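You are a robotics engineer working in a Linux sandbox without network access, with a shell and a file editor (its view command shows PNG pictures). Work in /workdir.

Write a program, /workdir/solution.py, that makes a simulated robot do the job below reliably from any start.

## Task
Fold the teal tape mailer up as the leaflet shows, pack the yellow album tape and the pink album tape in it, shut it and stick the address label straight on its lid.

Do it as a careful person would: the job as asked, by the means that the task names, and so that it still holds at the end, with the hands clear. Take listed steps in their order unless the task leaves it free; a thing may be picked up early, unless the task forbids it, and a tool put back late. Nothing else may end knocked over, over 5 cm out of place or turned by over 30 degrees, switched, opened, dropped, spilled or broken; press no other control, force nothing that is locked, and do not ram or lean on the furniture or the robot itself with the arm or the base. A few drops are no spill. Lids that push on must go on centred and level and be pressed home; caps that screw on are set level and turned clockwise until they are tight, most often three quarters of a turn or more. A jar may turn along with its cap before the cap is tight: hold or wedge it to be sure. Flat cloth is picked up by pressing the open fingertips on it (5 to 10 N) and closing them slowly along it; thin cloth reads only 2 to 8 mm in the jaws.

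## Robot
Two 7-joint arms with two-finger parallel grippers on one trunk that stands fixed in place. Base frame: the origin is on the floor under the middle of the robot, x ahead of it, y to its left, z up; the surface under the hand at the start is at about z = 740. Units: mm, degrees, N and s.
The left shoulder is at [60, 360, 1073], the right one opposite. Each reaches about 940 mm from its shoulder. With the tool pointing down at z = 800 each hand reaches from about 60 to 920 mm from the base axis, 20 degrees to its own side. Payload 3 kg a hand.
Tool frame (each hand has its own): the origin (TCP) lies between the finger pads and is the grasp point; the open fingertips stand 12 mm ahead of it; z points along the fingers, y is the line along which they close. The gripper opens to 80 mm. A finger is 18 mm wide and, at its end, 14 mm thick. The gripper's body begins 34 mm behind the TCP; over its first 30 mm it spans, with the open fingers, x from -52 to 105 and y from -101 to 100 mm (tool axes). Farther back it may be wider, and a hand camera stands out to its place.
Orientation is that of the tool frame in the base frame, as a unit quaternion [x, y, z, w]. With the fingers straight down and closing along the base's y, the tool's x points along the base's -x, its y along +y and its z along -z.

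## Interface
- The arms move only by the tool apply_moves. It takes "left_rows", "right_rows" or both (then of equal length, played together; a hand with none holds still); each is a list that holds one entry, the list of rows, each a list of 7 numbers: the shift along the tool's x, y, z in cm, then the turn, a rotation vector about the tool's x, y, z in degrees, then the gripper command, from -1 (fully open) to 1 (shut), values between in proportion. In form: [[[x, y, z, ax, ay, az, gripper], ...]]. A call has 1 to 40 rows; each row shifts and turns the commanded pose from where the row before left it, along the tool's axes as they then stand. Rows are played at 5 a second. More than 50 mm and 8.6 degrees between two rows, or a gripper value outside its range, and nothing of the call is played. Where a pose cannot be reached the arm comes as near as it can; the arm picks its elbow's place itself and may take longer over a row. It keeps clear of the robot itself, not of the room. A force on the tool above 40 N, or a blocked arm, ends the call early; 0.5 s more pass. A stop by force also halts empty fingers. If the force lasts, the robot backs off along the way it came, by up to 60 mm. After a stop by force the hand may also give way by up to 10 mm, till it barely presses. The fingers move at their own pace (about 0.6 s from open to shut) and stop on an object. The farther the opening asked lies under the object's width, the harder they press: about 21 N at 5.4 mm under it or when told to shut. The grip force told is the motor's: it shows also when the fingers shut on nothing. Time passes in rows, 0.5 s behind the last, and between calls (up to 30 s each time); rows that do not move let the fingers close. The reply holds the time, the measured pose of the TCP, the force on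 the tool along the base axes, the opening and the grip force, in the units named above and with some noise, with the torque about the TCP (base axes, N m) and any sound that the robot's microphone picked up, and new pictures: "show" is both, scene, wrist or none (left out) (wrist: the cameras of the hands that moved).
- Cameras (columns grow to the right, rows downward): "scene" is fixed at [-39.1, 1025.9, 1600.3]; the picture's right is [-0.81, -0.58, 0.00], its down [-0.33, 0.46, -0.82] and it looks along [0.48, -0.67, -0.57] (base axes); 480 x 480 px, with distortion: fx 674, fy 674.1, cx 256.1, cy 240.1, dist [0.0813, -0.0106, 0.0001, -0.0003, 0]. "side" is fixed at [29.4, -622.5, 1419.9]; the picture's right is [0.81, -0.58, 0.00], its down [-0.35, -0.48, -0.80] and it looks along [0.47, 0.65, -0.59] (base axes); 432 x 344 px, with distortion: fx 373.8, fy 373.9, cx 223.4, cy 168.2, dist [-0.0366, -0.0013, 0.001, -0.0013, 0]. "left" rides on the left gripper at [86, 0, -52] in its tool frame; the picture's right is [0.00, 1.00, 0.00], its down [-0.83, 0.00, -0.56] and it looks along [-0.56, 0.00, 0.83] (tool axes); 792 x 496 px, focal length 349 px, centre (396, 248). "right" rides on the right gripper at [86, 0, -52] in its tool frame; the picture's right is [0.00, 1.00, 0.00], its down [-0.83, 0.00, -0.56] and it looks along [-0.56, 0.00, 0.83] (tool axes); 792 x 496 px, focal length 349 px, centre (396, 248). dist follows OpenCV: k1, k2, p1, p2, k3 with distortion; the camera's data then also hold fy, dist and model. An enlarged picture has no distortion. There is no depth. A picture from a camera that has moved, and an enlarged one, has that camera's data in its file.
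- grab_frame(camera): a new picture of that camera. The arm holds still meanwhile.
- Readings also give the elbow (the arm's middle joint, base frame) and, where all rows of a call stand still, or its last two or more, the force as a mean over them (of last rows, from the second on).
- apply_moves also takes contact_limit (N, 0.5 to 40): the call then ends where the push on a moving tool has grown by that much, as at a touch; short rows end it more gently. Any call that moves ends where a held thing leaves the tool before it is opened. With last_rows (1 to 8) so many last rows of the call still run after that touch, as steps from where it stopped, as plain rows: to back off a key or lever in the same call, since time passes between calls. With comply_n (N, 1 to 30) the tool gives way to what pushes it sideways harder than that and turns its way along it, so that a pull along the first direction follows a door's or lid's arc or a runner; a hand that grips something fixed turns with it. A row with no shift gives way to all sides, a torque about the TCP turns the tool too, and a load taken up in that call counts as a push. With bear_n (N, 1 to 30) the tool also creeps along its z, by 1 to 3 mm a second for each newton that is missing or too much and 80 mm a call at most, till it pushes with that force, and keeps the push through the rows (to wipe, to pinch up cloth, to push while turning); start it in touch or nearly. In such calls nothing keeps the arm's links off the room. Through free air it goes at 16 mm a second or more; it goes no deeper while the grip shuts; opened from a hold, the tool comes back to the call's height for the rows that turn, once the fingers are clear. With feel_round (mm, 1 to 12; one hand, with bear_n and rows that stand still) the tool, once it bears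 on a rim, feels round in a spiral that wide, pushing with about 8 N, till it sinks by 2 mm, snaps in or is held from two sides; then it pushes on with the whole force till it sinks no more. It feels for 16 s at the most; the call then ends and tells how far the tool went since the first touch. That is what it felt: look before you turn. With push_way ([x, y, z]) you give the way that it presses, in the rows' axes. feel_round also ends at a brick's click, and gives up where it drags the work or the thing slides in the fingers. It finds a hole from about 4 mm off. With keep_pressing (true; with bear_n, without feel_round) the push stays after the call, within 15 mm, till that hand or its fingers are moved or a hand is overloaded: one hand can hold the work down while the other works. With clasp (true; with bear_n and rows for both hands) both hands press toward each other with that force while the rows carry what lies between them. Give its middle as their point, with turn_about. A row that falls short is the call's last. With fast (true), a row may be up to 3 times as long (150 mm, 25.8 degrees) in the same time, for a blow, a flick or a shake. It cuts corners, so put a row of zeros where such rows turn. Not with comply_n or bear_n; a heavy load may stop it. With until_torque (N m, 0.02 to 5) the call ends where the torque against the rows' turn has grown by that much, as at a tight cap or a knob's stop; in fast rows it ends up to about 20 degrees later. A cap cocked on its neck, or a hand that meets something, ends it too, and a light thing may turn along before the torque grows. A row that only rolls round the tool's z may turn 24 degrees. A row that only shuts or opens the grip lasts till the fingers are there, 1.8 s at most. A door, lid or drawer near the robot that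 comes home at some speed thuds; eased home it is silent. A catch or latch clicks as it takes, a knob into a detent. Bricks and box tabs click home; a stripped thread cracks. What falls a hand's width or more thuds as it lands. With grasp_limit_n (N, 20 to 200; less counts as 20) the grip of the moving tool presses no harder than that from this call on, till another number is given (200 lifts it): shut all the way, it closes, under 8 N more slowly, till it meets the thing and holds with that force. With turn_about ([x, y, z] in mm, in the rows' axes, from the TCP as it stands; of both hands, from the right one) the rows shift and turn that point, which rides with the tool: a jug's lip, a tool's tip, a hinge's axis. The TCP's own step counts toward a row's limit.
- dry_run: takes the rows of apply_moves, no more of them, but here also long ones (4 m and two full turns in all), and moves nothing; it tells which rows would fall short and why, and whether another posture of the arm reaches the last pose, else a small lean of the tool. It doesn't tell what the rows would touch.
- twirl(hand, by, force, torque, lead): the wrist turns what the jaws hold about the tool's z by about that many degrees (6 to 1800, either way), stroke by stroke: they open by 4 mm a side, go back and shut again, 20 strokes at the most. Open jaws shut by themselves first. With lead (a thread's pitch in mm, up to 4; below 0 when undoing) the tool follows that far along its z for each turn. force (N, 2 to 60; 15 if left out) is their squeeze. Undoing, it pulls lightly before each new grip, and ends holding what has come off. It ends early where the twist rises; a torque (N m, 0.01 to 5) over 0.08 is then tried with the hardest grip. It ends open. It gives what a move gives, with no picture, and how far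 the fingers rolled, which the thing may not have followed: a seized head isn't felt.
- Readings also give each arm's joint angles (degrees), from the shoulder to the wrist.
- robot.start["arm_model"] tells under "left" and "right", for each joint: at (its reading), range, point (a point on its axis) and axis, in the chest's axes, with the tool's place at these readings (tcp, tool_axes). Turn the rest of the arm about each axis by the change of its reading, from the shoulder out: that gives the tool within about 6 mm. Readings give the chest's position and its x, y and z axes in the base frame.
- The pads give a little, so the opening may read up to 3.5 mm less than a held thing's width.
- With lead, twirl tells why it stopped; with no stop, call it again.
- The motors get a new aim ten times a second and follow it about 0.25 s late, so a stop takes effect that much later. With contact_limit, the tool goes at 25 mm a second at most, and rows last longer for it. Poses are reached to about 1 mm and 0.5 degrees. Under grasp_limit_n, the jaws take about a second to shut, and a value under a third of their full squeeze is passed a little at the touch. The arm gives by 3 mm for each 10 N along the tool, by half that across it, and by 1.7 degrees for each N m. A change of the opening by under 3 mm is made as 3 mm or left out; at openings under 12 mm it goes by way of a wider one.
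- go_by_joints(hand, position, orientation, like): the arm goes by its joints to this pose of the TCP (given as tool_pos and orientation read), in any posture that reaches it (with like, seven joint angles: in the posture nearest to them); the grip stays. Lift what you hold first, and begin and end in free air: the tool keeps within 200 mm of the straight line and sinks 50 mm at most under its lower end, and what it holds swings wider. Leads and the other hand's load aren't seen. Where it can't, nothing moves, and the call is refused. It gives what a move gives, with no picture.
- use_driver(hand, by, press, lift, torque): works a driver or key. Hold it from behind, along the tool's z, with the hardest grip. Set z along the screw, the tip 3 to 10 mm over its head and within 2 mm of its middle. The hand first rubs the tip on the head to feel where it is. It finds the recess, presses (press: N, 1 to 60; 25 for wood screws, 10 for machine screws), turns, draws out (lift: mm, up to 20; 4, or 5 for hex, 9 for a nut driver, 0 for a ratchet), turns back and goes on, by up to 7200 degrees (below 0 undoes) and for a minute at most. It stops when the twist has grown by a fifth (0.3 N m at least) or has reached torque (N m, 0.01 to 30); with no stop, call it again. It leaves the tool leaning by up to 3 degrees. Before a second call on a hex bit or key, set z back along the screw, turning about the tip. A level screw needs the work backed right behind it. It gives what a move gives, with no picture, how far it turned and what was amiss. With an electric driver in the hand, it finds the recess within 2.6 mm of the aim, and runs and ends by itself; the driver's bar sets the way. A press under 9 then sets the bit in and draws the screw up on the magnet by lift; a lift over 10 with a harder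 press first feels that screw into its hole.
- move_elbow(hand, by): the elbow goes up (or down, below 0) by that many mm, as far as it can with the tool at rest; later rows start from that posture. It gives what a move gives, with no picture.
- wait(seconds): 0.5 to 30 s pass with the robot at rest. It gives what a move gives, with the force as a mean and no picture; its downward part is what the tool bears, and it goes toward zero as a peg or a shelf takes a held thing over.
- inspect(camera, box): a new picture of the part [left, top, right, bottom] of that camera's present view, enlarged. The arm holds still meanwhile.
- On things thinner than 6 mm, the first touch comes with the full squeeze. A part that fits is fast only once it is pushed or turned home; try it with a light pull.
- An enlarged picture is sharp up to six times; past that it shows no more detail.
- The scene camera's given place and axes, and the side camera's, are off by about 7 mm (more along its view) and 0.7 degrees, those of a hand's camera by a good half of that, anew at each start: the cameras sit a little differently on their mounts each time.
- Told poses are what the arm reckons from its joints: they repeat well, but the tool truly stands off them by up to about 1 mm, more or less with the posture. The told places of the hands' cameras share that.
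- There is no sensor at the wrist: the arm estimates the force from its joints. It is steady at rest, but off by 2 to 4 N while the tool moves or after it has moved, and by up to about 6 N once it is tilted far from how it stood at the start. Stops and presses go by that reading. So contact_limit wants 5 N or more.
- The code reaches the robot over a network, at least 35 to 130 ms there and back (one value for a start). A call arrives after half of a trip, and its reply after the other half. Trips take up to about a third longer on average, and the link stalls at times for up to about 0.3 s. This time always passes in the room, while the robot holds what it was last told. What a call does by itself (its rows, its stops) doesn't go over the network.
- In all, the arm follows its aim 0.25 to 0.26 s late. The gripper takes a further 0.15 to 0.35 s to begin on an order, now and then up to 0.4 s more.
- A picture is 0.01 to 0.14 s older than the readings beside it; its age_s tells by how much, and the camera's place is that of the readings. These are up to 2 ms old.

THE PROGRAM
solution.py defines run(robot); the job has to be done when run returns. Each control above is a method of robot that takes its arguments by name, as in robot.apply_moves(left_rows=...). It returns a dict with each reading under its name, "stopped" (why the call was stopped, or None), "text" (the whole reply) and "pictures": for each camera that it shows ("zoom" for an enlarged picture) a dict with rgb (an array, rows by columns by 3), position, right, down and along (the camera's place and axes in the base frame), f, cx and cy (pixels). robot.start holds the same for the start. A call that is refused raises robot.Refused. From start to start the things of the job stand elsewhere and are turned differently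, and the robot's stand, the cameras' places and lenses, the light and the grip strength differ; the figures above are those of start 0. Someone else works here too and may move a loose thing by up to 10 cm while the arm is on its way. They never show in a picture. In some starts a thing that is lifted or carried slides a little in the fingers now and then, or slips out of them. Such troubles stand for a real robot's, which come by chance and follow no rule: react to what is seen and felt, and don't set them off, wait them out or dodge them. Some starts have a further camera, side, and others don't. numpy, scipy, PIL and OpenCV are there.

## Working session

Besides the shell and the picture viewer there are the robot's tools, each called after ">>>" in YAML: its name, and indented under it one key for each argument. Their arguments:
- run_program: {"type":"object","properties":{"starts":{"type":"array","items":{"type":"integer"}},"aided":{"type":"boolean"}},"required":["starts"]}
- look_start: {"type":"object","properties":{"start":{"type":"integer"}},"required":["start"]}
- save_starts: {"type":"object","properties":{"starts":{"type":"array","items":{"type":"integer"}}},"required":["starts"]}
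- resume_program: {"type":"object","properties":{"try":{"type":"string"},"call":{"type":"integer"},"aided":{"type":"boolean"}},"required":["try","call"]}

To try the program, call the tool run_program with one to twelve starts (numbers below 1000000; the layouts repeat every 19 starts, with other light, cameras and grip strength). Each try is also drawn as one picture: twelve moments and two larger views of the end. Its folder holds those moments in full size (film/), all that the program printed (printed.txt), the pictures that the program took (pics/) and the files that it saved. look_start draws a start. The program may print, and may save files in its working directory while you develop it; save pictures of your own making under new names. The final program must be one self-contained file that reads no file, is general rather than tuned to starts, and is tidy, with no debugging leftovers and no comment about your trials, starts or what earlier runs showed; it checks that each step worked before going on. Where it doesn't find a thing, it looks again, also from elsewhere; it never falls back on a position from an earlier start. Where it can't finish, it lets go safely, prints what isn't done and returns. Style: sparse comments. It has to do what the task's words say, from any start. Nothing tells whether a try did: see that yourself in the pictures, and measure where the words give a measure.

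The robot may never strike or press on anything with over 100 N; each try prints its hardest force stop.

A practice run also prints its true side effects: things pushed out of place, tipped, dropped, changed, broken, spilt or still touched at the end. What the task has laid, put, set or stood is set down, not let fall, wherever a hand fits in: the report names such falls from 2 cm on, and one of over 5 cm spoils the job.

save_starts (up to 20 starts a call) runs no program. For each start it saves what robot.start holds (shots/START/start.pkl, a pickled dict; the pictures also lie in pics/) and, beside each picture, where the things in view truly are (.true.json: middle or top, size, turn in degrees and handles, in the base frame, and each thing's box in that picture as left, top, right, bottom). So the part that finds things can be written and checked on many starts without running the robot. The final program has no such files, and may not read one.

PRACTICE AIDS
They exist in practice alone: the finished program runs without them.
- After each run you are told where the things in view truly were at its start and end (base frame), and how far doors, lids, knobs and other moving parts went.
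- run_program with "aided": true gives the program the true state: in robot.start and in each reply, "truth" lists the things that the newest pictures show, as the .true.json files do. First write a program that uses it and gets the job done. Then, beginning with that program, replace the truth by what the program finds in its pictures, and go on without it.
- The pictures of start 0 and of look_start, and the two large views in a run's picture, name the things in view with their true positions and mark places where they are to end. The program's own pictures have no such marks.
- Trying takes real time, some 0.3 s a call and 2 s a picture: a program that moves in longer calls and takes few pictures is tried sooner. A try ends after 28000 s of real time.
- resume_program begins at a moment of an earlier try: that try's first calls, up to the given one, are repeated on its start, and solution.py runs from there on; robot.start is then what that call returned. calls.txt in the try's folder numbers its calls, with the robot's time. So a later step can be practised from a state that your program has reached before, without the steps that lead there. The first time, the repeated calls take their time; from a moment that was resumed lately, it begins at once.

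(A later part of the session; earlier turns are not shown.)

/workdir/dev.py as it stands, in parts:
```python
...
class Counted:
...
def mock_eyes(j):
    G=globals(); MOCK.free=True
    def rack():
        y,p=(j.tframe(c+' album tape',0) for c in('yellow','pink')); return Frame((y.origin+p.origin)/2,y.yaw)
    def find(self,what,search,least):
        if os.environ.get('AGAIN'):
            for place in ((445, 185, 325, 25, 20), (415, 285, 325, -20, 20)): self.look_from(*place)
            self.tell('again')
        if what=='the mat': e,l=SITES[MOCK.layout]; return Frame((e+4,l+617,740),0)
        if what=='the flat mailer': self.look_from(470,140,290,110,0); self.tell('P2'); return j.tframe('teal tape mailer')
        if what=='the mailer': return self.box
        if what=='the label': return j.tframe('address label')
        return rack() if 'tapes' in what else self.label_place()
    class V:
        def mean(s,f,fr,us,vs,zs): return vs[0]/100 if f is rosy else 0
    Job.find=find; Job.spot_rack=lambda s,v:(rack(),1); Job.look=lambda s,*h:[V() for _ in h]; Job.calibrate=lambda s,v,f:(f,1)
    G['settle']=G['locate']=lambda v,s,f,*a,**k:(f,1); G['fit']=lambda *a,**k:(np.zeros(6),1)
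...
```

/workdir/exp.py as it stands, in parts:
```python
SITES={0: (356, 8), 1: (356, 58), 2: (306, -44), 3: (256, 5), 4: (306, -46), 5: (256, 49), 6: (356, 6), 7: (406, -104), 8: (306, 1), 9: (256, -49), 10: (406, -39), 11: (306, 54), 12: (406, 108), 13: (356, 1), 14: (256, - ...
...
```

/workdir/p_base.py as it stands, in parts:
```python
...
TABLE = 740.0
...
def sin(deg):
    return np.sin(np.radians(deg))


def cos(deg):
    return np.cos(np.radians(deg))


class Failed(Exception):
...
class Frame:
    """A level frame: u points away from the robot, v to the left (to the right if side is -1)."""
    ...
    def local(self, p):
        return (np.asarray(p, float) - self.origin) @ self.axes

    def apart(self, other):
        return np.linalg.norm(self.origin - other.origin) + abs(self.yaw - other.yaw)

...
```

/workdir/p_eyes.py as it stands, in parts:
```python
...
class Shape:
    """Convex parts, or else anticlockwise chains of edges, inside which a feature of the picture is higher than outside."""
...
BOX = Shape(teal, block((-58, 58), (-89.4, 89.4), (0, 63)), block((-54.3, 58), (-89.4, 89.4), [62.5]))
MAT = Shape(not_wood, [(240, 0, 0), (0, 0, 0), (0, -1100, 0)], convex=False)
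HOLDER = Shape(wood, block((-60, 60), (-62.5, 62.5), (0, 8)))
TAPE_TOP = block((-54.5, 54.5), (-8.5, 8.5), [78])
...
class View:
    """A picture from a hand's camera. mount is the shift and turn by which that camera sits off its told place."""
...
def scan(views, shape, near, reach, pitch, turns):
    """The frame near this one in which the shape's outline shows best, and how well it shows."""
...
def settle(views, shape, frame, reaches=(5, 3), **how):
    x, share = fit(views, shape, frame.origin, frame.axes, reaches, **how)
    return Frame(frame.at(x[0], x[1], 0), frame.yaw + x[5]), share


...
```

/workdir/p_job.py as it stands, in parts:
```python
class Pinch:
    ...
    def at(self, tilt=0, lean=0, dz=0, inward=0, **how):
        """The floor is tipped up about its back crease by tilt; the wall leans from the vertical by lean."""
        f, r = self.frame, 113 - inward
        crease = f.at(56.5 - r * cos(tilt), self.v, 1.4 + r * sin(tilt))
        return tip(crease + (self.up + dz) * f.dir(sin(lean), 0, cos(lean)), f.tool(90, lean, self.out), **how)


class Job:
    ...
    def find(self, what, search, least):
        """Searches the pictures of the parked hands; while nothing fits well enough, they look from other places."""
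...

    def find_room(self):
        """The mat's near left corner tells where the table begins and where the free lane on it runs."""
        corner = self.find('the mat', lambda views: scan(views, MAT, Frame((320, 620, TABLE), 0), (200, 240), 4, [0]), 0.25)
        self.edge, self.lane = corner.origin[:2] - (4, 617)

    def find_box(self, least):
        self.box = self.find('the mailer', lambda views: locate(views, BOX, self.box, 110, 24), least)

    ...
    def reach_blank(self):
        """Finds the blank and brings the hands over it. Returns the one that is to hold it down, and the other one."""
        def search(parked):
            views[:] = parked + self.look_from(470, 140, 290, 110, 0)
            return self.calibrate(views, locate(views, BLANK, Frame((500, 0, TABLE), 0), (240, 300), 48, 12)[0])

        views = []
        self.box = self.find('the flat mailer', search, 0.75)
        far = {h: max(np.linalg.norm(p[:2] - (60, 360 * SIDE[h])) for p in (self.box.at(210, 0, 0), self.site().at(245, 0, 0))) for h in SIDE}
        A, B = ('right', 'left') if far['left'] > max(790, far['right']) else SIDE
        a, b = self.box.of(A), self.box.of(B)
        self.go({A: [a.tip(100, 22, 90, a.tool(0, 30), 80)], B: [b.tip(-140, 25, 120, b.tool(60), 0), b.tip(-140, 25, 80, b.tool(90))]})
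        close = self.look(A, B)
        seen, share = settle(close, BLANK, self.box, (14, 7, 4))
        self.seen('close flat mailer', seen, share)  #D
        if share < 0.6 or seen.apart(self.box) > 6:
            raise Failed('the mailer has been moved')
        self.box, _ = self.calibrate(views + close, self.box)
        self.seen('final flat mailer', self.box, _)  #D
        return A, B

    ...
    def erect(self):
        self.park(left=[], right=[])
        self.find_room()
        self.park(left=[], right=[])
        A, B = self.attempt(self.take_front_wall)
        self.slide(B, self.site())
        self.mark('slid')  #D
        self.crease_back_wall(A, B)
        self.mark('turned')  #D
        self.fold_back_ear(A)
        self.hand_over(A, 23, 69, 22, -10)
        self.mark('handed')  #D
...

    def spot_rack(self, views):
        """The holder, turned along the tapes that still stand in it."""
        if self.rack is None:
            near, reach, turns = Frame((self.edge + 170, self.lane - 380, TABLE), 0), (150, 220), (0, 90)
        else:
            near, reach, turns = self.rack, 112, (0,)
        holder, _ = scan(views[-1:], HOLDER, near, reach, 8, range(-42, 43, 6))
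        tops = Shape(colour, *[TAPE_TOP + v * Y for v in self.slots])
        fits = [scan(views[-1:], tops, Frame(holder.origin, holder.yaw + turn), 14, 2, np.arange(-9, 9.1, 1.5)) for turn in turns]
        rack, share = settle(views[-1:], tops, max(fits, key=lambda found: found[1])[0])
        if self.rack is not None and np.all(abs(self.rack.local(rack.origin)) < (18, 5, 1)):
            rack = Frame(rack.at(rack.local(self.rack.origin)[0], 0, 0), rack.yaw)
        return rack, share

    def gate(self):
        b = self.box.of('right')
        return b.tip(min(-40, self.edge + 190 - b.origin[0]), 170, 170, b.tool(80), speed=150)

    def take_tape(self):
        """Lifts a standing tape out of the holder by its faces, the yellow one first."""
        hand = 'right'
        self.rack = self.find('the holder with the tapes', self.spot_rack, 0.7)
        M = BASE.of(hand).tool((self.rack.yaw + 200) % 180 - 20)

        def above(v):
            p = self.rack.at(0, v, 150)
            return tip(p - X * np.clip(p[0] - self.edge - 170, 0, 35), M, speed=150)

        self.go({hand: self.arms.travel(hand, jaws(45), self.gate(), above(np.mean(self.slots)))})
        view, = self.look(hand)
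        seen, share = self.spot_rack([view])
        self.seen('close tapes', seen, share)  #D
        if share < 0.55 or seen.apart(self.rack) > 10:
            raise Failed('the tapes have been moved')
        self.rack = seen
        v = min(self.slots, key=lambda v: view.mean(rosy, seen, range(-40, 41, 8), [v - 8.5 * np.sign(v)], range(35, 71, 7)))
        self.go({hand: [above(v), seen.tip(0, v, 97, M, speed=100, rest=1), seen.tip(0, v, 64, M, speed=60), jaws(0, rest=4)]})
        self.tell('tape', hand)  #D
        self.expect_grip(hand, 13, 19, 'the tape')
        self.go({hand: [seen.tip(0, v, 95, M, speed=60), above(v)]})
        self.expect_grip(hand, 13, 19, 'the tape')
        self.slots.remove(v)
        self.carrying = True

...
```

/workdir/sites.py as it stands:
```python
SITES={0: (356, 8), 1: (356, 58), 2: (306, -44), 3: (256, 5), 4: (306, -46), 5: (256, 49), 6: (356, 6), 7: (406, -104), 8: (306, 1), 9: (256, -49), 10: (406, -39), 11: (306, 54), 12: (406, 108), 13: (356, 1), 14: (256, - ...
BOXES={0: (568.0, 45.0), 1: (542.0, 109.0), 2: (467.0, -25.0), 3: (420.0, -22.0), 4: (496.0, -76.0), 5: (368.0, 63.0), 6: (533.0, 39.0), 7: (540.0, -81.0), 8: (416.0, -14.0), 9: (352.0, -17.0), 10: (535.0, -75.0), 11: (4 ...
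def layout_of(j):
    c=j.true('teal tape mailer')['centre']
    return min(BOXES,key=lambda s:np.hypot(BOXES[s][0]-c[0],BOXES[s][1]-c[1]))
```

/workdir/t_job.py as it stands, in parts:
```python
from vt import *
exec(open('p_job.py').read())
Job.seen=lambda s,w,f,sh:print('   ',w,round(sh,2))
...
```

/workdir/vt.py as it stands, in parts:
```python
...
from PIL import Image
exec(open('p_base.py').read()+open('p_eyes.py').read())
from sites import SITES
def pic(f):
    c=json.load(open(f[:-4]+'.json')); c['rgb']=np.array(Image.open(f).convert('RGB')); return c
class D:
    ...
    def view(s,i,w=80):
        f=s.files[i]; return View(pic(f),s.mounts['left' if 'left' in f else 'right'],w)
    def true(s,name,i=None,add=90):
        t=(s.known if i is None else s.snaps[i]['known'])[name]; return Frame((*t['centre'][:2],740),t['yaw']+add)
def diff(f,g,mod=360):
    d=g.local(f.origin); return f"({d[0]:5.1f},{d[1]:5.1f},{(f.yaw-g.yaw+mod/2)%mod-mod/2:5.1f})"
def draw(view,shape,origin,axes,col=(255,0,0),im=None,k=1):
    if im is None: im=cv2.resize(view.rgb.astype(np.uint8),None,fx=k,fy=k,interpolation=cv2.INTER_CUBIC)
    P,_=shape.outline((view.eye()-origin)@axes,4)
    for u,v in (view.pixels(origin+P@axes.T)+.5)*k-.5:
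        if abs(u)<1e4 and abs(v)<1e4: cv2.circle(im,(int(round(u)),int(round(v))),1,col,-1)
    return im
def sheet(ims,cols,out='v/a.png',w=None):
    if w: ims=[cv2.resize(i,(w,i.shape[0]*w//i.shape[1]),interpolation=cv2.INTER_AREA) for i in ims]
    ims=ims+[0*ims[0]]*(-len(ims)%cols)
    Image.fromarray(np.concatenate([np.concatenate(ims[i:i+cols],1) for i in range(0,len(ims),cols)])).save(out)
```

```bash
cd /workdir; cat > t_close.py <<'E'
exec(open('vt.py').read())
rng=np.random.default_rng(0); ims=[]
for d in sorted(glob.glob('data/08[23]_*')):
    o=D(d)
    if not o.snaps: continue
    done=set()
    for k,s in enumerate(o.snaps):
        if s['line']!='take_tape': continue
        K=o.known; y,p=(o.true(c+' album tape',3,0) for c in('yellow','pink'))
        Ky=s['known']['yellow album tape']['centre']; gone=np.hypot(*(np.array(Ky[:2])-y.origin[:2]))>30
        if gone in done: continue
        done.add(gone)
        T=Frame((y.origin+p.origin)/2,y.yaw); slots=[round(T.local(p.origin)[1]/35)*35] if gone else [-35,35]
        v=View(pic(o.files[k]),s['mount'],s['w']); tops=Shape(colour,*[TAPE_TOP+q*Y for q in slots])
        def near(F):
            f,sc=scan([v],tops,F,(16,6),2,(-1.5,0,1.5)); g,sh=settle([v],tops,f); return g,sc,sh
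        g,sc,sh=near(T)
        W=[]
        for _ in range(40):
            a=rng.uniform(0,360); r=rng.uniform(20,100); F=Frame(T.at(r*cos(a),r*sin(a),0),T.yaw)
            g2,sc2,sh2=near(F); e=T.local(g2.origin)
            if abs(e[0])>12 or abs(e[1])>4: W.append((round(sc2,2),round(sh2,2),*e[:2].round().astype(int).tolist()))
        t0=time.time(); f,sb=scan([v],tops,T,112,4,np.arange(-9,9.1,3)); 
        print(d[5:],len(slots),diff(g,T),f'{sc:.2f} {sh:.2f}','| wide',diff(f,T),f'{sb:.2f} {time.time()-t0:.1f}s |',*sorted(W)[::-1][:3])
        ims.append(draw(v,tops,g.origin,g.axes))
sheet(ims[:12],3,w=528)
E
python3 t_close.py | sed 's/np.float..//g'
```

```text
082_start36 2 (  0.0,  0.3,  0.5) 0.73 0.94 | wide (  0.0,  0.0,  0.0) 0.72 0.3s | ((0.66), (0.84), 14, 0) ((0.64), (0.68), -1, 70) ((0.62), (0.74), 28, 1)
082_start36 1 ( -0.2, -0.3,  0.1) 0.75 0.96 | wide (  0.0,  0.0,  0.0) 0.70 0.1s | ((0.7), (0.9), 14, 0) ((0.69), (0.92), 15, 0) ((0.65), (0.84), 46, -26)
082_start50 2 (  0.5, -0.1,  0.0) 0.80 1.00 | wide (  0.0,  0.0,  0.0) 0.79 0.3s | ((0.69), (0.87), 18, 0) ((0.69), (0.86), 20, 0) ((0.69), (0.86), 20, 0)
082_start50 1 (  0.7, -0.1,  0.3) 0.80 1.00 | wide (  3.8,  1.3,  0.0) 0.79 0.1s | ((0.73), (0.94), 20, 0) ((0.71), (0.92), -31, 0) ((0.71), (0.92), -32, 0)
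082_start51 2 ( -0.9,  0.3,  0.4) 0.73 0.99 | wide (-25.3, -0.2,  3.0) 0.75 0.3s | ((0.71), (0.82), -27, 0) ((0.7), (0.86), -27, 0) ((0.62), (0.68), -22, -70)
082_start51 1 ( -0.8,  0.1,  0.4) 0.76 1.00 | wide ( -5.0, -2.6,  0.0) 0.76 0.1s | ((0.74), (0.88), -26, 0) ((0.73), (0.56), -26, -44) ((0.72), (0.74), -25, -43)
082_start53 2 ( -1.2,  0.5, -0.3) 0.80 0.96 | wide (  0.0,  0.0,  0.0) 0.80 0.4s | ((0.67), (0.86), -28, 1) ((0.64), (0.8), -38, 1) ((0.57), (0.74), -58, 1)
082_start53 1 ( -1.1,  0.7, -0.4) 0.80 1.00 | wide (  0.0,  0.0,  0.0) 0.80 0.1s | ((0.75), (0.92), -16, 1) ((0.71), (0.88), -18, 1) ((0.67), (0.47), -46, -49)
083_start57 2 (  1.6, -0.6, -0.3) 0.80 0.94 | wide (  2.9, -2.8,  0.0) 0.80 0.3s | ((0.75), (0.85), 15, -1) ((0.74), (0.85), 16, -1) ((0.72), (0.83), 20, -1)
083_start58 2 ( -1.8,  0.5,  0.3) 0.78 0.91 | wide (  0.0,  0.0,  0.0) 0.79 0.3s | ((0.63), (0.77), -17, 1) ((0.61), (0.77), -40, 0) ((0.58), (0.69), -48, 0)
083_start59 2 (  0.6, -0.4,  0.3) 0.78 0.99 | wide (  0.0,  0.0,  0.0) 0.78 0.3s | ((0.59), (0.73), -29, -1) ((0.57), (0.64), -46, -1) ((0.54), (0.6), 30, -71)
083_start61 2 ( -2.1,  0.1,  0.1) 0.79 0.94 | wide (  0.0,  0.0,  0.0) 0.80 0.3s | ((0.68), (0.81), -16, 0) ((0.65), (0.61), -2, 70) ((0.55), (0.51), 10, 53)
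083_start63 2 (  0.4, -1.3, -0.2) 0.78 0.97 | wide (  1.4, -3.8,  0.0) 0.78 0.3s | ((0.69), (0.91), -21, -1) ((0.63), (0.9), -43, -1) ((0.59), (0.9), -51, -1)
083_start64 2 ( -1.2,  1.9, -0.2) 0.75 0.98 | wide ( -0.9,  3.9,  0.0) 0.77 0.3s | ((0.69), (0.87), 18, 2) ((0.68), (0.87), 18, 2) ((0.67), (0.85), 22, 2)
083_start65 2 (  0.3,  1.0, -0.4) 0.78 0.98 | wide ( -2.4,  3.2,  0.0) 0.78 0.3s | ((0.63), (0.82), 21, 1) ((0.62), (0.76), -21, 1) ((0.58), (0.67), -35, 1)
083_start65 1 ( -8.8,  0.9, -0.6) 0.74 0.92 | wide (-16.8,  2.7,  0.0) 0.79 0.1s | ((0.76), (0.9), -16, 1) ((0.65), (0.75), -45, -23) ((0.65), (0.44), -21, -48)
083_start66 2 (  0.5,  1.0,  0.3) 0.71 1.00 | wide (  0.1,  4.0,  0.0) 0.71 0.3s | ((0.66), (0.9), -16, 1) ((0.62), (0.57), -51, -66) ((0.61), (0.86), -28, 1)
083_start66 1 (  0.1,  1.2,  0.2) 0.77 1.00 | wide ( -3.9,  4.1,  0.0) 0.76 0.1s | ((0.68), (0.46), -28, -49) ((0.67), (0.56), -18, -18) ((0.67), (0.56), -27, -47)
083_start72 2 (  0.6, -0.7, -0.5) 0.80 0.99 | wide ( -2.8, -2.8,  0.0) 0.79 0.4s | ((0.69), (0.82), -15, -1) ((0.67), (0.81), -16, -1) ((0.65), (0.76), -30, 0)
```

View /workdir/v/a.png

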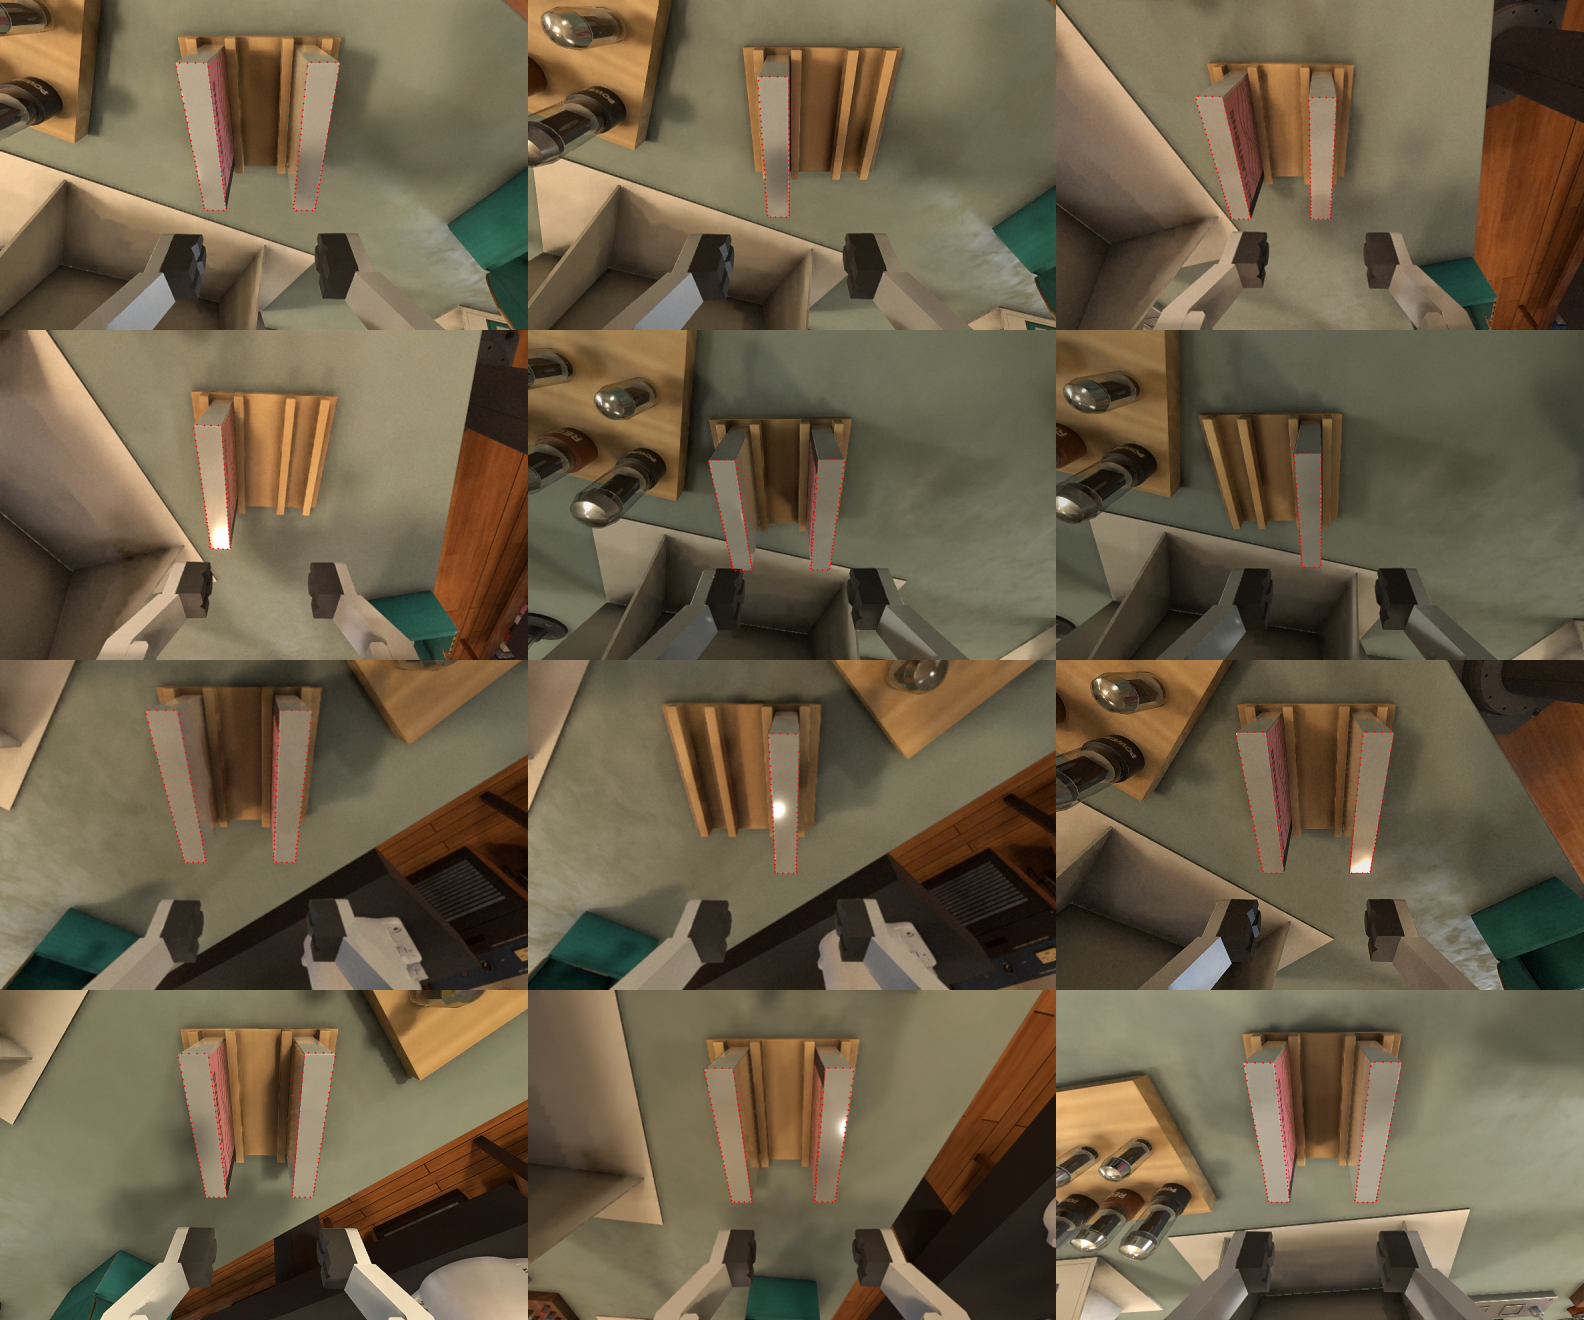

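```bash
cd /workdir; cat > t_close.py <<'E'
exec(open('vt.py').read())
rng=np.random.default_rng(0); ims=[]
for d in sorted(glob.glob('data/08[23]_*')):
    o=D(d)
    if not o.snaps: continue
    done=set()
    for k,s in enumerate(o.snaps):
        if s['line']!='take_tape': continue
        K=o.known; y,p=(o.true(c+' album tape',3,0) for c in('yellow','pink'))
        Ky=s['known']['yellow album tape']['centre']; gone=np.hypot(*(np.array(Ky[:2])-y.origin[:2]))>30
        if gone in done: continue
        done.add(gone)
        T=Frame((y.origin+p.origin)/2,y.yaw); slots=[round(T.local(p.origin)[1]/35)*35] if gone else [-35,35]
        v=View(pic(o.files[k]),s['mount'],s['w']); tops=Shape(colour,*[TAPE_TOP+q*Y for q in slots])
        def near(F):
            g,sh=settle([v],tops,F); b=min(v.mean(wood,F,[u],np.arange(-8,9,4)-np.mean(slots)/3,[8]) for u in(-48,48)); return g,sh,b
        R=[near(Frame(T.at(*rng.uniform(-2.5,2.5,2),0),T.yaw+rng.uniform(-.6,.6))) for _ in range(8)]
        W=[]
        for _ in range(80):
            a=rng.uniform(0,360); r=rng.uniform(15,100); F=Frame(T.at(r*cos(a),r*sin(a),0),T.yaw)
            g2,sh2,b=near(F); e=T.local(F.origin)
            if sh2>.75 and b>.5 and g2.apart(F)<8: W.append((round(float(sh2),2),round(float(b),2),*e[:2].round().astype(int).tolist()))
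        print(d[5:],len(slots),f'share {min(r[1] for r in R):.2f} wood {min(r[2] for r in R):.2f} off {max(r[0].apart(T) for r in R):.1f}',*W)
E
python3 t_close.py; python3 - <<'E'
exec(open('/workdir/vt.py').read())
ims=[]
for d in ('data/083_start68','data/083_start75'):
    o=D(d)
    V=[View(pic(o.files[k]),np.zeros(6),80) for k in(0,1)]
    f,sc=scan(V,MAT,Frame((320,620,TABLE),0),(200,240),4,[0]); print(f.origin,sc,SITES[o.start%19])
    for v in V: ims.append(draw(v,MAT,f.origin,f.axes))
sheet(ims,2)
E
```

```text
082_start36 2 share 0.88 wood 1.00 off 0.9
082_start36 1 share 0.76 wood 1.10 off 0.5
082_start50 2 share 1.00 wood 1.07 off 0.6
082_start50 1 share 1.00 wood 1.09 off 1.0
082_start51 2 share 0.98 wood 0.89 off 1.4
082_start51 1 share 0.98 wood 0.98 off 1.3
082_start53 2 share 0.96 wood 1.09 off 1.7
082_start53 1 share 0.64 wood 1.11 off 2.5
083_start57 2 share 0.84 wood 1.05 off 2.1
083_start58 2 share 0.57 wood 0.98 off 3.4
083_start59 2 share 0.99 wood 1.06 off 1.1
083_start61 2 share 0.95 wood 0.97 off 2.2
083_start63 2 share 0.28 wood 1.03 off 2.0
083_start64 2 share 0.34 wood 1.13 off 2.9
083_start65 2 share 0.98 wood 1.03 off 1.4
083_start65 1 share 0.46 wood 1.11 off 6.2
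083_start66 2 share 0.96 wood 1.15 off 1.4 (0.83, 0.56, 66, 1)
083_start66 1 share 0.62 wood 1.16 off 4.3 (0.8, 1.13, 5, 17) (0.76, 0.67, 93, 11)
083_start72 2 share 0.87 wood 1.03 off 3.7
[316. 380. 740.] 0.5459550531318274 (306, 54)
[360. 616. 740.] 0.45040425197215667 (356, 10)
```

View /workdir/v/a.png

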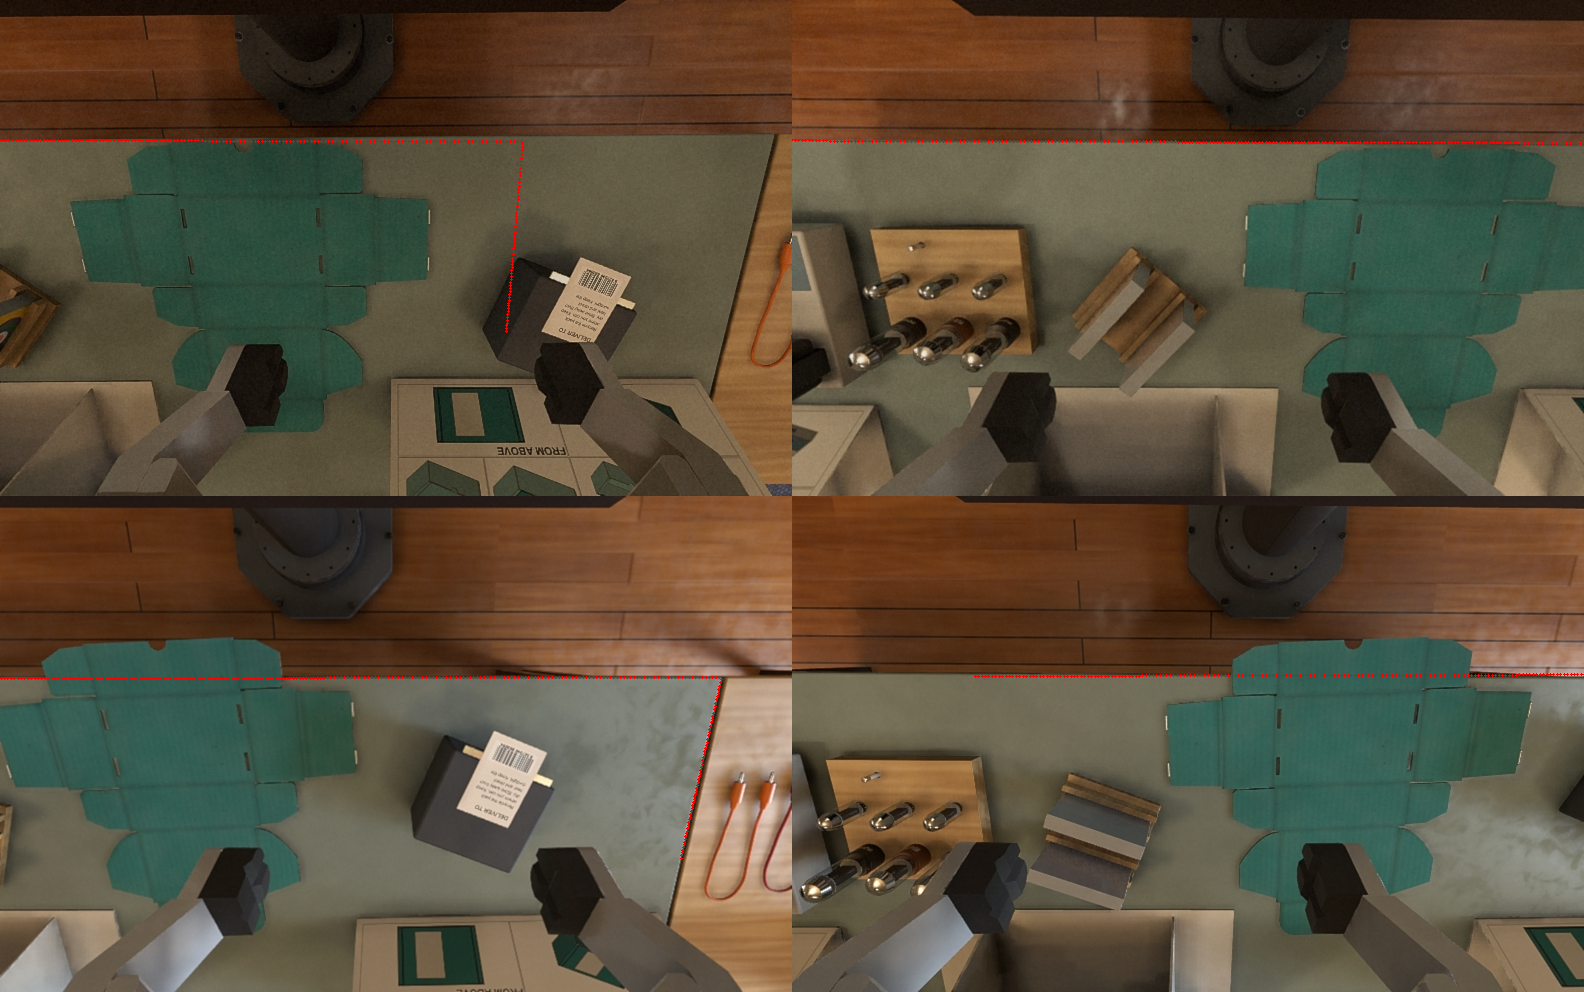

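```bash
cd /workdir; sed -i 's/g,sh=settle(\[v\],tops,F); b=/g,sh=settle([v],tops,scan([v],tops,F,(4,6),2,(-1.5,0,1.5))[0]); b=/' t_close.py; python3 t_close.py; cat > t_mat.py <<'E'
exec(open('/workdir/vt.py').read())
FRONT=Shape(not_wood,[(0,400,0),(0,-400,0)],convex=False); END=Shape(not_wood,[(220,0,0),(0,0,0)],convex=False)
for d in sorted(glob.glob('data/08[23]_*'))+sorted(glob.glob('data/07[67]_*')):
    o=D(d); fs=o.files[:2]
    if 'left' not in fs[0]: fs=fs[::-1]
    V=[View(pic(f),np.zeros(6),80) for f in fs]
    f,s1=scan(V,FRONT,Frame((320,0,TABLE),0),(200,0),4,[0])
    g,s2=scan(V[:1],END,Frame(f.origin+620*Y,0),(0,240),4,[0])
    alt=max(scan(V[:1],END,Frame(g.origin+k*Y,0),(0,100),4,[0])[1] for k in(-124,124))
    e,l=SITES[o.start%19]
    print(d,V[0].position.round(),f'{s1:.2f} {s2:.2f} alt {alt:.2f}',g.origin[:2]-(e+4,l+617))
E
python3 t_mat.py; ls data | tr '\n' ' '
```

```text
082_start36 2 share 0.93 wood 1.00 off 0.9
082_start36 1 share 0.96 wood 1.10 off 0.5
082_start50 2 share 1.00 wood 1.07 off 0.6
082_start50 1 share 1.00 wood 1.09 off 1.1 (0.9, 1.11, 8, -14)
082_start51 2 share 0.99 wood 0.89 off 1.4
082_start51 1 share 1.00 wood 0.98 off 1.3
082_start53 2 share 0.96 wood 1.09 off 1.7
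082_start53 1 share 1.00 wood 1.11 off 1.7
083_start57 2 share 0.94 wood 1.05 off 2.1
083_start58 2 share 0.91 wood 0.98 off 2.3
083_start59 2 share 0.99 wood 1.06 off 1.1
083_start61 2 share 0.94 wood 0.97 off 2.2
083_start63 2 share 0.97 wood 1.03 off 1.6
083_start64 2 share 0.98 wood 1.13 off 2.5
083_start65 2 share 0.98 wood 1.03 off 1.4
083_start65 1 share 0.92 wood 1.11 off 9.5
083_start66 2 share 0.99 wood 1.15 off 1.4 (0.76, 0.67, 94, -20) (0.8, 0.97, -12, 20) (0.78, 0.56, 66, 1)
083_start66 1 share 1.00 wood 1.16 off 1.5 (0.76, 1.14, 0, 16) (0.78, 1.11, -2, 25)
083_start72 2 share 0.99 wood 1.03 off 1.4
data/082_start36 [ 335.  235. 1155.] 0.73 0.68 alt 0.16 [-6. -4.]
data/082_start50 [ 335.  235. 1156.] 0.59 0.59 alt 0.01 [-6.  3.]
data/082_start51 [ 335.  235. 1156.] 0.41 0.63 alt 0.17 [ 0. -2.]
data/082_start53 [ 336.  235. 1155.] 0.31 0.62 alt 0.13 [-2.  3.]
data/083_start57 [ 335.  234. 1156.] 0.72 0.77 alt 0.17 [  0. -17.]
data/083_start58 [ 335.  234. 1156.] 0.53 0.71 alt 0.10 [ 0. -3.]
data/083_start59 [ 335.  236. 1155.] 0.74 0.60 alt 0.17 [ 2. -1.]
data/083_start61 [ 336.  236. 1155.] 0.75 0.68 alt 0.22 [-2. -3.]
data/083_start63 [ 336.  234. 1155.] 0.52 0.68 alt 0.12 [ 0. -7.]
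data/083_start64 [ 336.  234. 1156.] 0.50 0.56 alt 0.34 [-6.  3.]
data/083_start65 [ 337.  235. 1155.] 0.57 0.66 alt 0.26 [ 2. 10.]
data/083_start66 [ 335.  235. 1155.] 0.22 0.75 alt 0.26 [0. 8.]
data/083_start67 [ 336.  235. 1156.] 0.63 0.69 alt 0.16 [-2. -2.]
data/083_start68 [ 336.  234. 1156.] 0.63 0.66 alt 0.07 [ 6. -3.]
data/083_start72 [ 336.  236. 1156.] 0.55 0.66 alt 0.25 [-2. 15.]
data/083_start75 [ 335.  235. 1156.] 0.37 0.80 alt 0.21 [  0. -11.]
079_start13 079_start14 079_start15 079_start16 079_start17 079_start3 079_start4 079_start5 079_start8 079_start9 080_start14 080_start16 080_start3 080_start7 081_start33 081_start35 081_start41 081_start62 082_start36 082_start50 082_start51 082_start53 083_start57 083_start58 083_start59 083_start61 083_start63 083_start64 083_start65 083_start66 083_start67 083_start68 083_start72 083_start75 
```

```bash
cd /workdir; cat > t_mat.py <<'E'
exec(open('/workdir/vt.py').read())
FRONT=Shape(not_wood,[(0,400,0),(0,-400,0)],convex=False); END=Shape(not_wood,[(220,0,0),(0,0,0)],convex=False)
ims=[]
for d in sorted(glob.glob('data/08[23]_*')):
    o=D(d); e,l=SITES[o.start%19]
    m={s['cam']:s['mount'] for s in o.snaps}
    V=[View(pic(o.files[k]),np.zeros(6),80) for k in(0,1)]
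    f,s1=scan(V,FRONT,Frame((320,0,TABLE),0),(200,0),4,[0])
    alt=max(scan(V,FRONT,Frame(f.origin+k*X,0),(100,0),4,[0])[1] for k in(-116,116))
    V2=[View(pic(o.files[k]),m[o.snaps[k]['cam']],80) for k in(2,3)]
    g,sh=settle(V2,MAT,Frame((e+4,l+617,TABLE),0),(14,7,4),give=(30,30,.2,.03,.03,.03))
    print(d,f'{s1:.2f} alt {alt:.2f}',f'{sh:.2f}',(g.origin[:2]-(e+4,l+617)).round(1))
    if o.start in(66,53,75): ims+=[draw(v,FRONT,f.origin,f.axes) for v in V]
sheet(ims,2,w=640)
E
python3 t_mat.py
```

```text
data/082_start36 0.73 alt 0.06 1.00 [ 0.5 -2.6]
data/082_start50 0.59 alt 0.03 0.98 [-3.1 -7. ]
data/082_start51 0.41 alt 0.27 0.69 [-0.8  1.6]
data/082_start53 0.31 alt 0.04 0.90 [2.3 3.3]
data/083_start57 0.72 alt 0.08 1.00 [-1.6 -7.5]
data/083_start58 0.53 alt 0.04 1.00 [-1.2 -4.5]
data/083_start59 0.74 alt 0.04 1.00 [-1.3 -2. ]
data/083_start61 0.75 alt 0.03 1.00 [-0.5 -0.6]
data/083_start63 0.52 alt 0.04 1.00 [-0.7 -4.6]
data/083_start64 0.50 alt 0.06 0.98 [-2.9  4.7]
data/083_start65 0.57 alt 0.07 0.82 [0.3 1.2]
data/083_start66 0.22 alt 0.08 0.66 [0.3 4.2]
data/083_start67 0.63 alt 0.04 0.86 [-4.2 -6.9]
data/083_start68 0.63 alt 0.04 1.00 [2.5 5. ]
data/083_start72 0.55 alt 0.06 0.95 [1.7 6.3]
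data/083_start75 0.37 alt 0.23 0.69 [-1. -7.]
```

View /workdir/v/a.png

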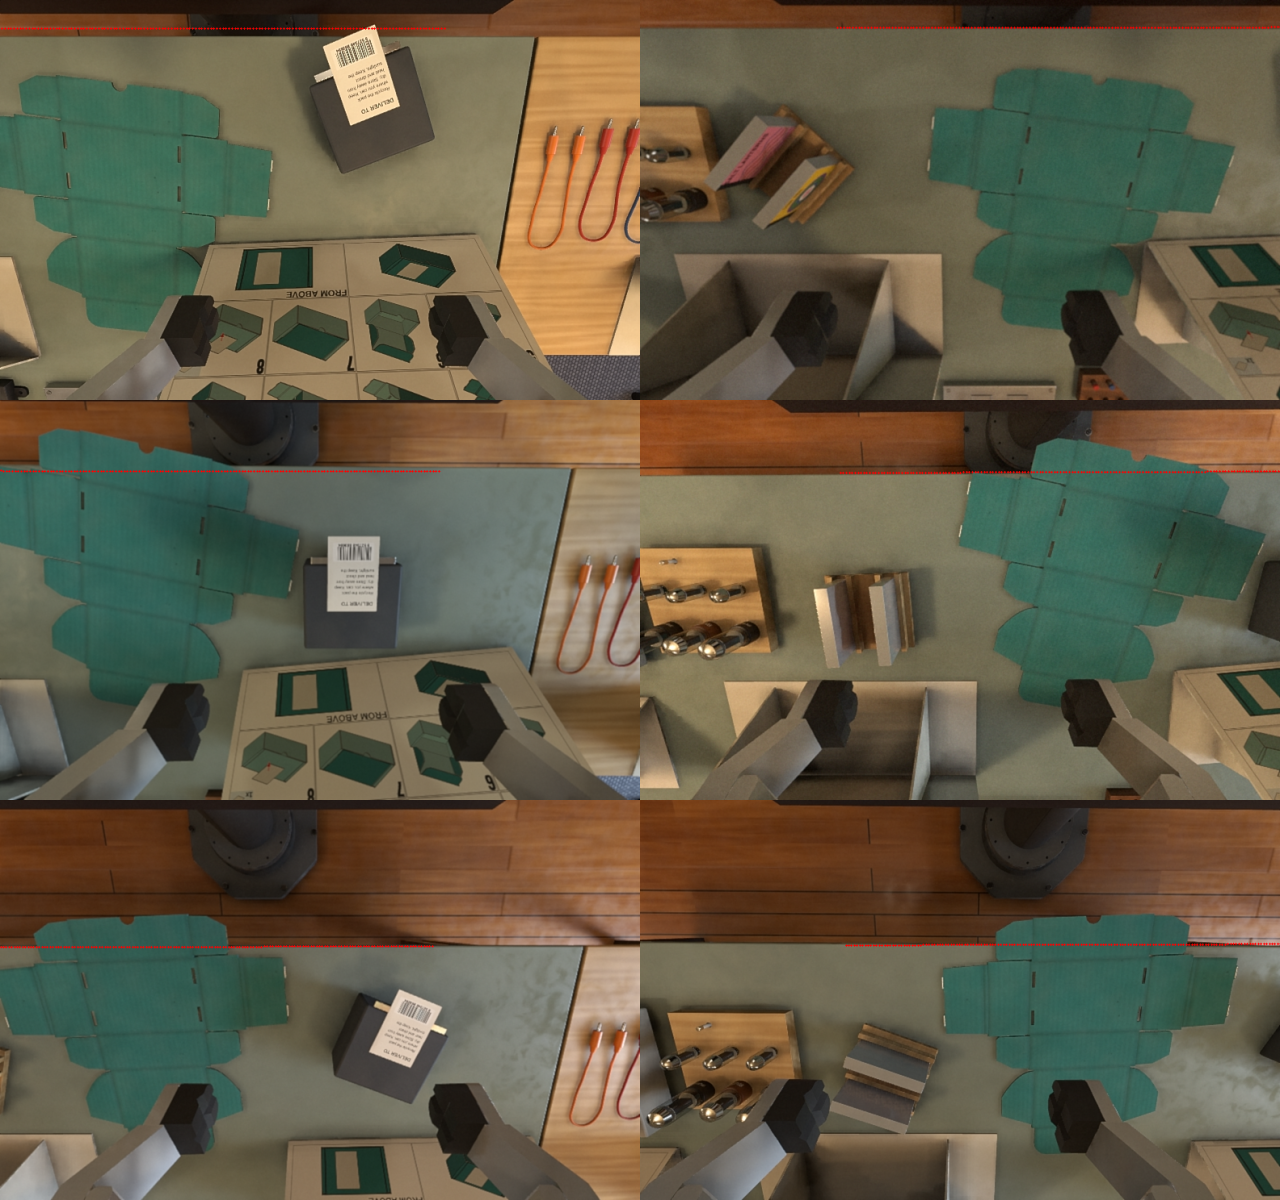

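```bash
cd /workdir; python3 - <<'E'
s=open('p_eyes.py').read()
s=s.replace("""MAT = Shape(not_wood, [(240, 0, 0), (0, 0, 0), (0, -1100, 0)], convex=False)
""","""MAT_FRONT = Shape(not_wood, [(0, 560, 0), (0, -560, 0)], convex=False)
MAT_END = Shape(not_wood, [(220, 0, 0), (0, 0, 0)], convex=False)
""")
open('p_eyes.py','w').write(s)
s=open('p_job.py').read()
old=s[s.index("    def find_room(self):"):s.index("    def find_box(self, least):")]
new='''    def spot_mat(self, views):
        front, _ = scan(views, MAT_FRONT, Frame((320, 0, TABLE), 0), (200, 0), 5, [0])
        return scan(views[:1], MAT_END, Frame(front.origin + 620 * Y, 0), (0, 240), 4, [0])

    def set_room(self, corner):
        """The mat's near left corner tells where the table begins and where the free lane on it runs."""
        self.edge, self.lane = corner.origin[:2] - (4, 617)

'''
s=s.replace(old,new)
s=s.replace("""        self.find_room()
""","""        self.set_room(self.find('the mat', self.spot_mat, 0.42))
""")
s=s.replace("""        self.box = self.find('the flat mailer', search, 0.75)
""","""        self.box = self.find('the flat mailer', search, 0.75)
        corner, share = self.spot_mat(views[:2])
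        self.seen('the mat again', corner, share)  #D
        if share > 0.42:
            self.set_room(corner)
""")
old=s[s.index("    def spot_rack(self, views):"):s.index("    def gate(self):")]
new='''    def spot_tapes(self, view, places, reach, turn):
        """The rack's frame, from the tops of the tapes that still stand in it."""
        tops = Shape(colour, *[TAPE_TOP + v * Y for v in self.slots])
        fits = [scan([view], tops, place, reach, 2, np.arange(-turn, turn + 1, 1.5)) for place in places]
        return settle([view], tops, max(fits, key=lambda found: found[1])[0])

    def spot_rack(self, views):
        if self.rack is None:
            near, reach, turns = Frame((self.edge + 170, self.lane - 380, TABLE), 0), (150, 220), (0, 90)
        else:
            near, reach, turns = self.rack, 112, (0,)
        holder, _ = scan(views[-1:], HOLDER, near, reach, 8, range(-42, 43, 6))
        return self.spot_tapes(views[-1], [Frame(holder.origin, holder.yaw + turn) for turn in turns], 14, 9)

'''
s=s.replace(old,new)
old=s[s.index("        seen, share = self.spot_rack([view])"):s.index("        v = min(self.slots, key=")]
new='''        seen, share = self.spot_tapes(view, [self.rack], (4, 6), 1.5)
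        floor = min(view.mean(wood, self.rack, [u], np.arange(-8, 9, 4) - np.mean(self.slots) / 3, [8]) for u in (-48, 48))
        self.seen(f'close tapes {floor:.2f}', seen, share)  #D
        if share < 0.8 or floor < 0.5:
            raise Failed('the tapes have been moved')
        self.rack = seen = Frame(seen.at(seen.local(self.rack.origin)[0], 0, 0), seen.yaw)
'''
s=s.replace(old,new)
open('p_job.py','w').write(s)
s=open('dev.py').read()
s=s.replace("return vs[0]/100 if f is rosy else 0","return vs[0]/100 if f is rosy else f is wood")
s=s.replace("Job.spot_rack=lambda s,v:(rack(),1);","Job.spot_tapes=lambda s,*a:(rack(),1); Job.spot_mat=lambda s,v:(None,0);")
open('dev.py','w').write(s)
E
cat > t_mat.py <<'E'
exec(open('/workdir/vt.py').read())
for d in sorted(glob.glob('data/08[23]_*')):
    o=D(d); e,l=SITES[o.start%19]
    m={s['cam']:s['mount'] for s in o.snaps}; out=''
    for V in([View(pic(o.files[k]),np.zeros(6),80) for k in(0,1)],[View(pic(o.files[k]),m[o.snaps[k]['cam']],80) for k in(2,3)]):
        f,s1=scan(V,MAT_FRONT,Frame((320,0,TABLE),0),(200,0),5,[0])
        alt=max(scan(V,MAT_FRONT,Frame(f.origin+k*X,0),(100,0),5,[0])[1] for k in(-120,120))
        g,s2=scan(V[:1],MAT_END,Frame(f.origin+620*Y,0),(0,240),4,[0])
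        out+=f' | {s1:.2f} alt {alt:.2f} {s2:.2f} {g.origin[:2]-(e+4,l+617)}'
    print(d,out)
E
python3 t_mat.py; grep -E "^(hold|push|shove|hop|scoop|pinch)" runs/083_start68/trace.txt | cut -c1-150; grep -h "^push" runs/08[023]*/trace.txt | cut -c1-100
```

```text
data/082_start36  | 0.73 alt 0.03 0.68 [-5. -4.] | 0.73 alt 0.06 0.70 [ 0. -4.]
data/082_start50  | 0.66 alt 0.03 0.59 [-5.  3.] | 0.72 alt 0.03 0.65 [-5. -9.]
data/082_start51  | 0.47 alt 0.22 0.63 [ 0. -2.] | 0.47 alt 0.21 0.62 [0. 2.]
data/082_start53  | 0.36 alt 0.03 0.62 [0. 3.] | 0.59 alt 0.05 0.63 [ 0. -1.]
data/083_start57  | 0.72 alt 0.07 0.77 [  0. -17.] | 0.73 alt 0.07 0.77 [ 0. -9.]
data/083_start58  | 0.57 alt 0.03 0.71 [ 0. -3.] | 0.71 alt 0.03 0.68 [ 0. -3.]
data/083_start59  | 0.72 alt 0.04 0.61 [ 5. -1.] | 0.73 alt 0.04 0.63 [ 0. -1.]
data/083_start61  | 0.68 alt 0.03 0.69 [ 0. -3.] | 0.73 alt 0.02 0.66 [0. 1.]
data/083_start63  | 0.59 alt 0.03 0.68 [ 0. -7.] | 0.73 alt 0.03 0.67 [ 0. -7.]
data/083_start64  | 0.56 alt 0.05 0.56 [-5.  3.] | 0.64 alt 0.03 0.64 [0. 3.]
data/083_start65  | 0.61 alt 0.05 0.66 [ 0. 10.] | 0.61 alt 0.05 0.67 [0. 2.]
data/083_start66  | 0.31 alt 0.08 0.75 [0. 8.] | 0.44 alt 0.11 0.72 [0. 4.]
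data/083_start67  | 0.63 alt 0.03 0.70 [ 0. -2.] | 0.64 alt 0.04 0.66 [-5. -6.]
data/083_start68  | 0.63 alt 0.04 0.66 [ 5. -3.] | 0.71 alt 0.05 0.05 [   0. -191.]
data/083_start72  | 0.58 alt 0.05 0.66 [-5. 15.] | 0.60 alt 0.03 0.67 [0. 3.]
data/083_start75  | 0.43 alt 0.20 0.80 [  0. -11.] | 0.46 alt 0.20 0.79 [ 0. -7.]
hold #20 t35 R(101,-24,6.7) F(-0,-3,16) w79.9 box(-1,-0,2) y0 t0
push #21 t38 L(-136,25,-0.3) F(-26,3,1) w0.0 box(-1,-0,2) y0 t0
shove #22 t42 L(-104,25,81.8) F(-0,-0,-0) w0.0 box(-1,-0,2) y0 t0
hop #24 t46 L(-109,60,12.7) F(-0,1,-0) w44.6 box(-1,-0,2) y0 t0
scoop #25 t50 L(-51,60,115.1) F(-1,0,-2) w44.6 box(-1,-0,2) y0 t0
pinch #26 t52 R(101,-24,6.7) F(-0,-3,17) w79.9 L(-61,60,90.2) F(-0,1,-1) w0.0 box(-1,-0,2) y0 t0
hold #42 t89 R(101,-23,7.0) F(0,-1,16) w79.9 box(-1,-1,2) y0 t0
push #43 t92 L(-130,25,0.6) F(-12,2,4) w0.0 box(-0,-1,2) y0 t0
shove #44 t95 L(-107,25,81.8) F(-9,5,2) w0.0 box(7,1,27) y0 t26 bw=26 fw=8
hop #46 t100 L(-109,60,12.7) F(0,1,0) w44.2 box(1,1,7) y0 t5 bw=5
scoop #47 t103 L(-52,60,115.2) F(-3,1,-2) w44.2 box(13,1,42) y0 t37 bw=30 fw=5 lid=7
pinch #48 t106 R(101,-22,7.6) F(2,-1,17) w79.9 L(-58,60,90.3) F(5,-2,-1) w3.0 box(8,1,37) y0 t32 bw=26 fw=21 lid=6
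push #16 t28 R(-129,-25,0.2) F(-10,-2,2) w0.0 box(0,-1,2) y0 t0
push #16 t29 R(-131,-25,0.4) F(-13,-5,4) w0.0 box(0,0,2) y0 t0
push #16 t29 R(-129,-25,0.1) F(-10,1,4) w0.0 box(1,-1,2) y0 t0
push #16 t28 L(-130,25,0.4) F(-12,4,4) w0.0 box(0,0,2) y0 t0
push #21 t34 R(-130,-25,0.5) F(-14,-3,5) w0.0 box(0,-1,2) y0 t0
push #21 t36 R(-130,-25,0.4) F(-12,-3,4) w0.0 box(1,0,2) y0 t0
push #21 t34 R(-129,-25,-0.5) F(-10,-2,2) w0.0 box(1,-1,2) y-0 t0
push #21 t36 R(-130,-25,0.3) F(-12,-2,3) w0.0 box(-1,1,2) y0 t0
push #21 t33 R(-129,-25,0.2) F(-12,-3,4) w0.0 box(1,1,2) y0 t0
push #21 t34 R(-129,-25,0.7) F(-10,-0,2) w0.0 box(2,-1,2) y-0 t0
push #21 t34 R(-129,-25,0.2) F(-13,-1,3) w0.0 box(1,-1,2) y-0 t0
push #21 t34 R(-129,-24,0.5) F(-12,-5,6) w0.0 box(1,-1,2) y0 t0
push #21 t33 R(-129,-25,0.2) F(-10,-2,0) w0.0 box(1,-0,2) y0 t0
push #21 t33 L(-131,25,0.7) F(-14,3,3) w0.0 box(-1,1,2) y-0 t0
push #21 t34 R(-132,-25,-0.3) F(-18,-2,2) w0.0 box(-0,0,2) y0 t0
push #21 t37 R(-129,-25,-0.1) F(-8,-3,0) w0.0 box(1,-2,2) y0 t0
push #21 t36 R(-129,-25,0.4) F(-13,-5,4) w0.0 box(1,-1,2) y0 t0
push #21 t38 L(-136,25,-0.3) F(-26,3,1) w0.0 box(-1,-0,2) y0 t0
push #43 t92 L(-130,25,0.6) F(-12,2,4) w0.0 box(-0,-1,2) y0 t0
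push #21 t33 R(-130,-25,-0.2) F(-10,-1,-1) w0.0 box(1,-1,2) y0 t0
push #21 t32 R(-129,-25,-0.1) F(-13,-4,-0) w0.0 box(1,-0,2) y-0 t0
```

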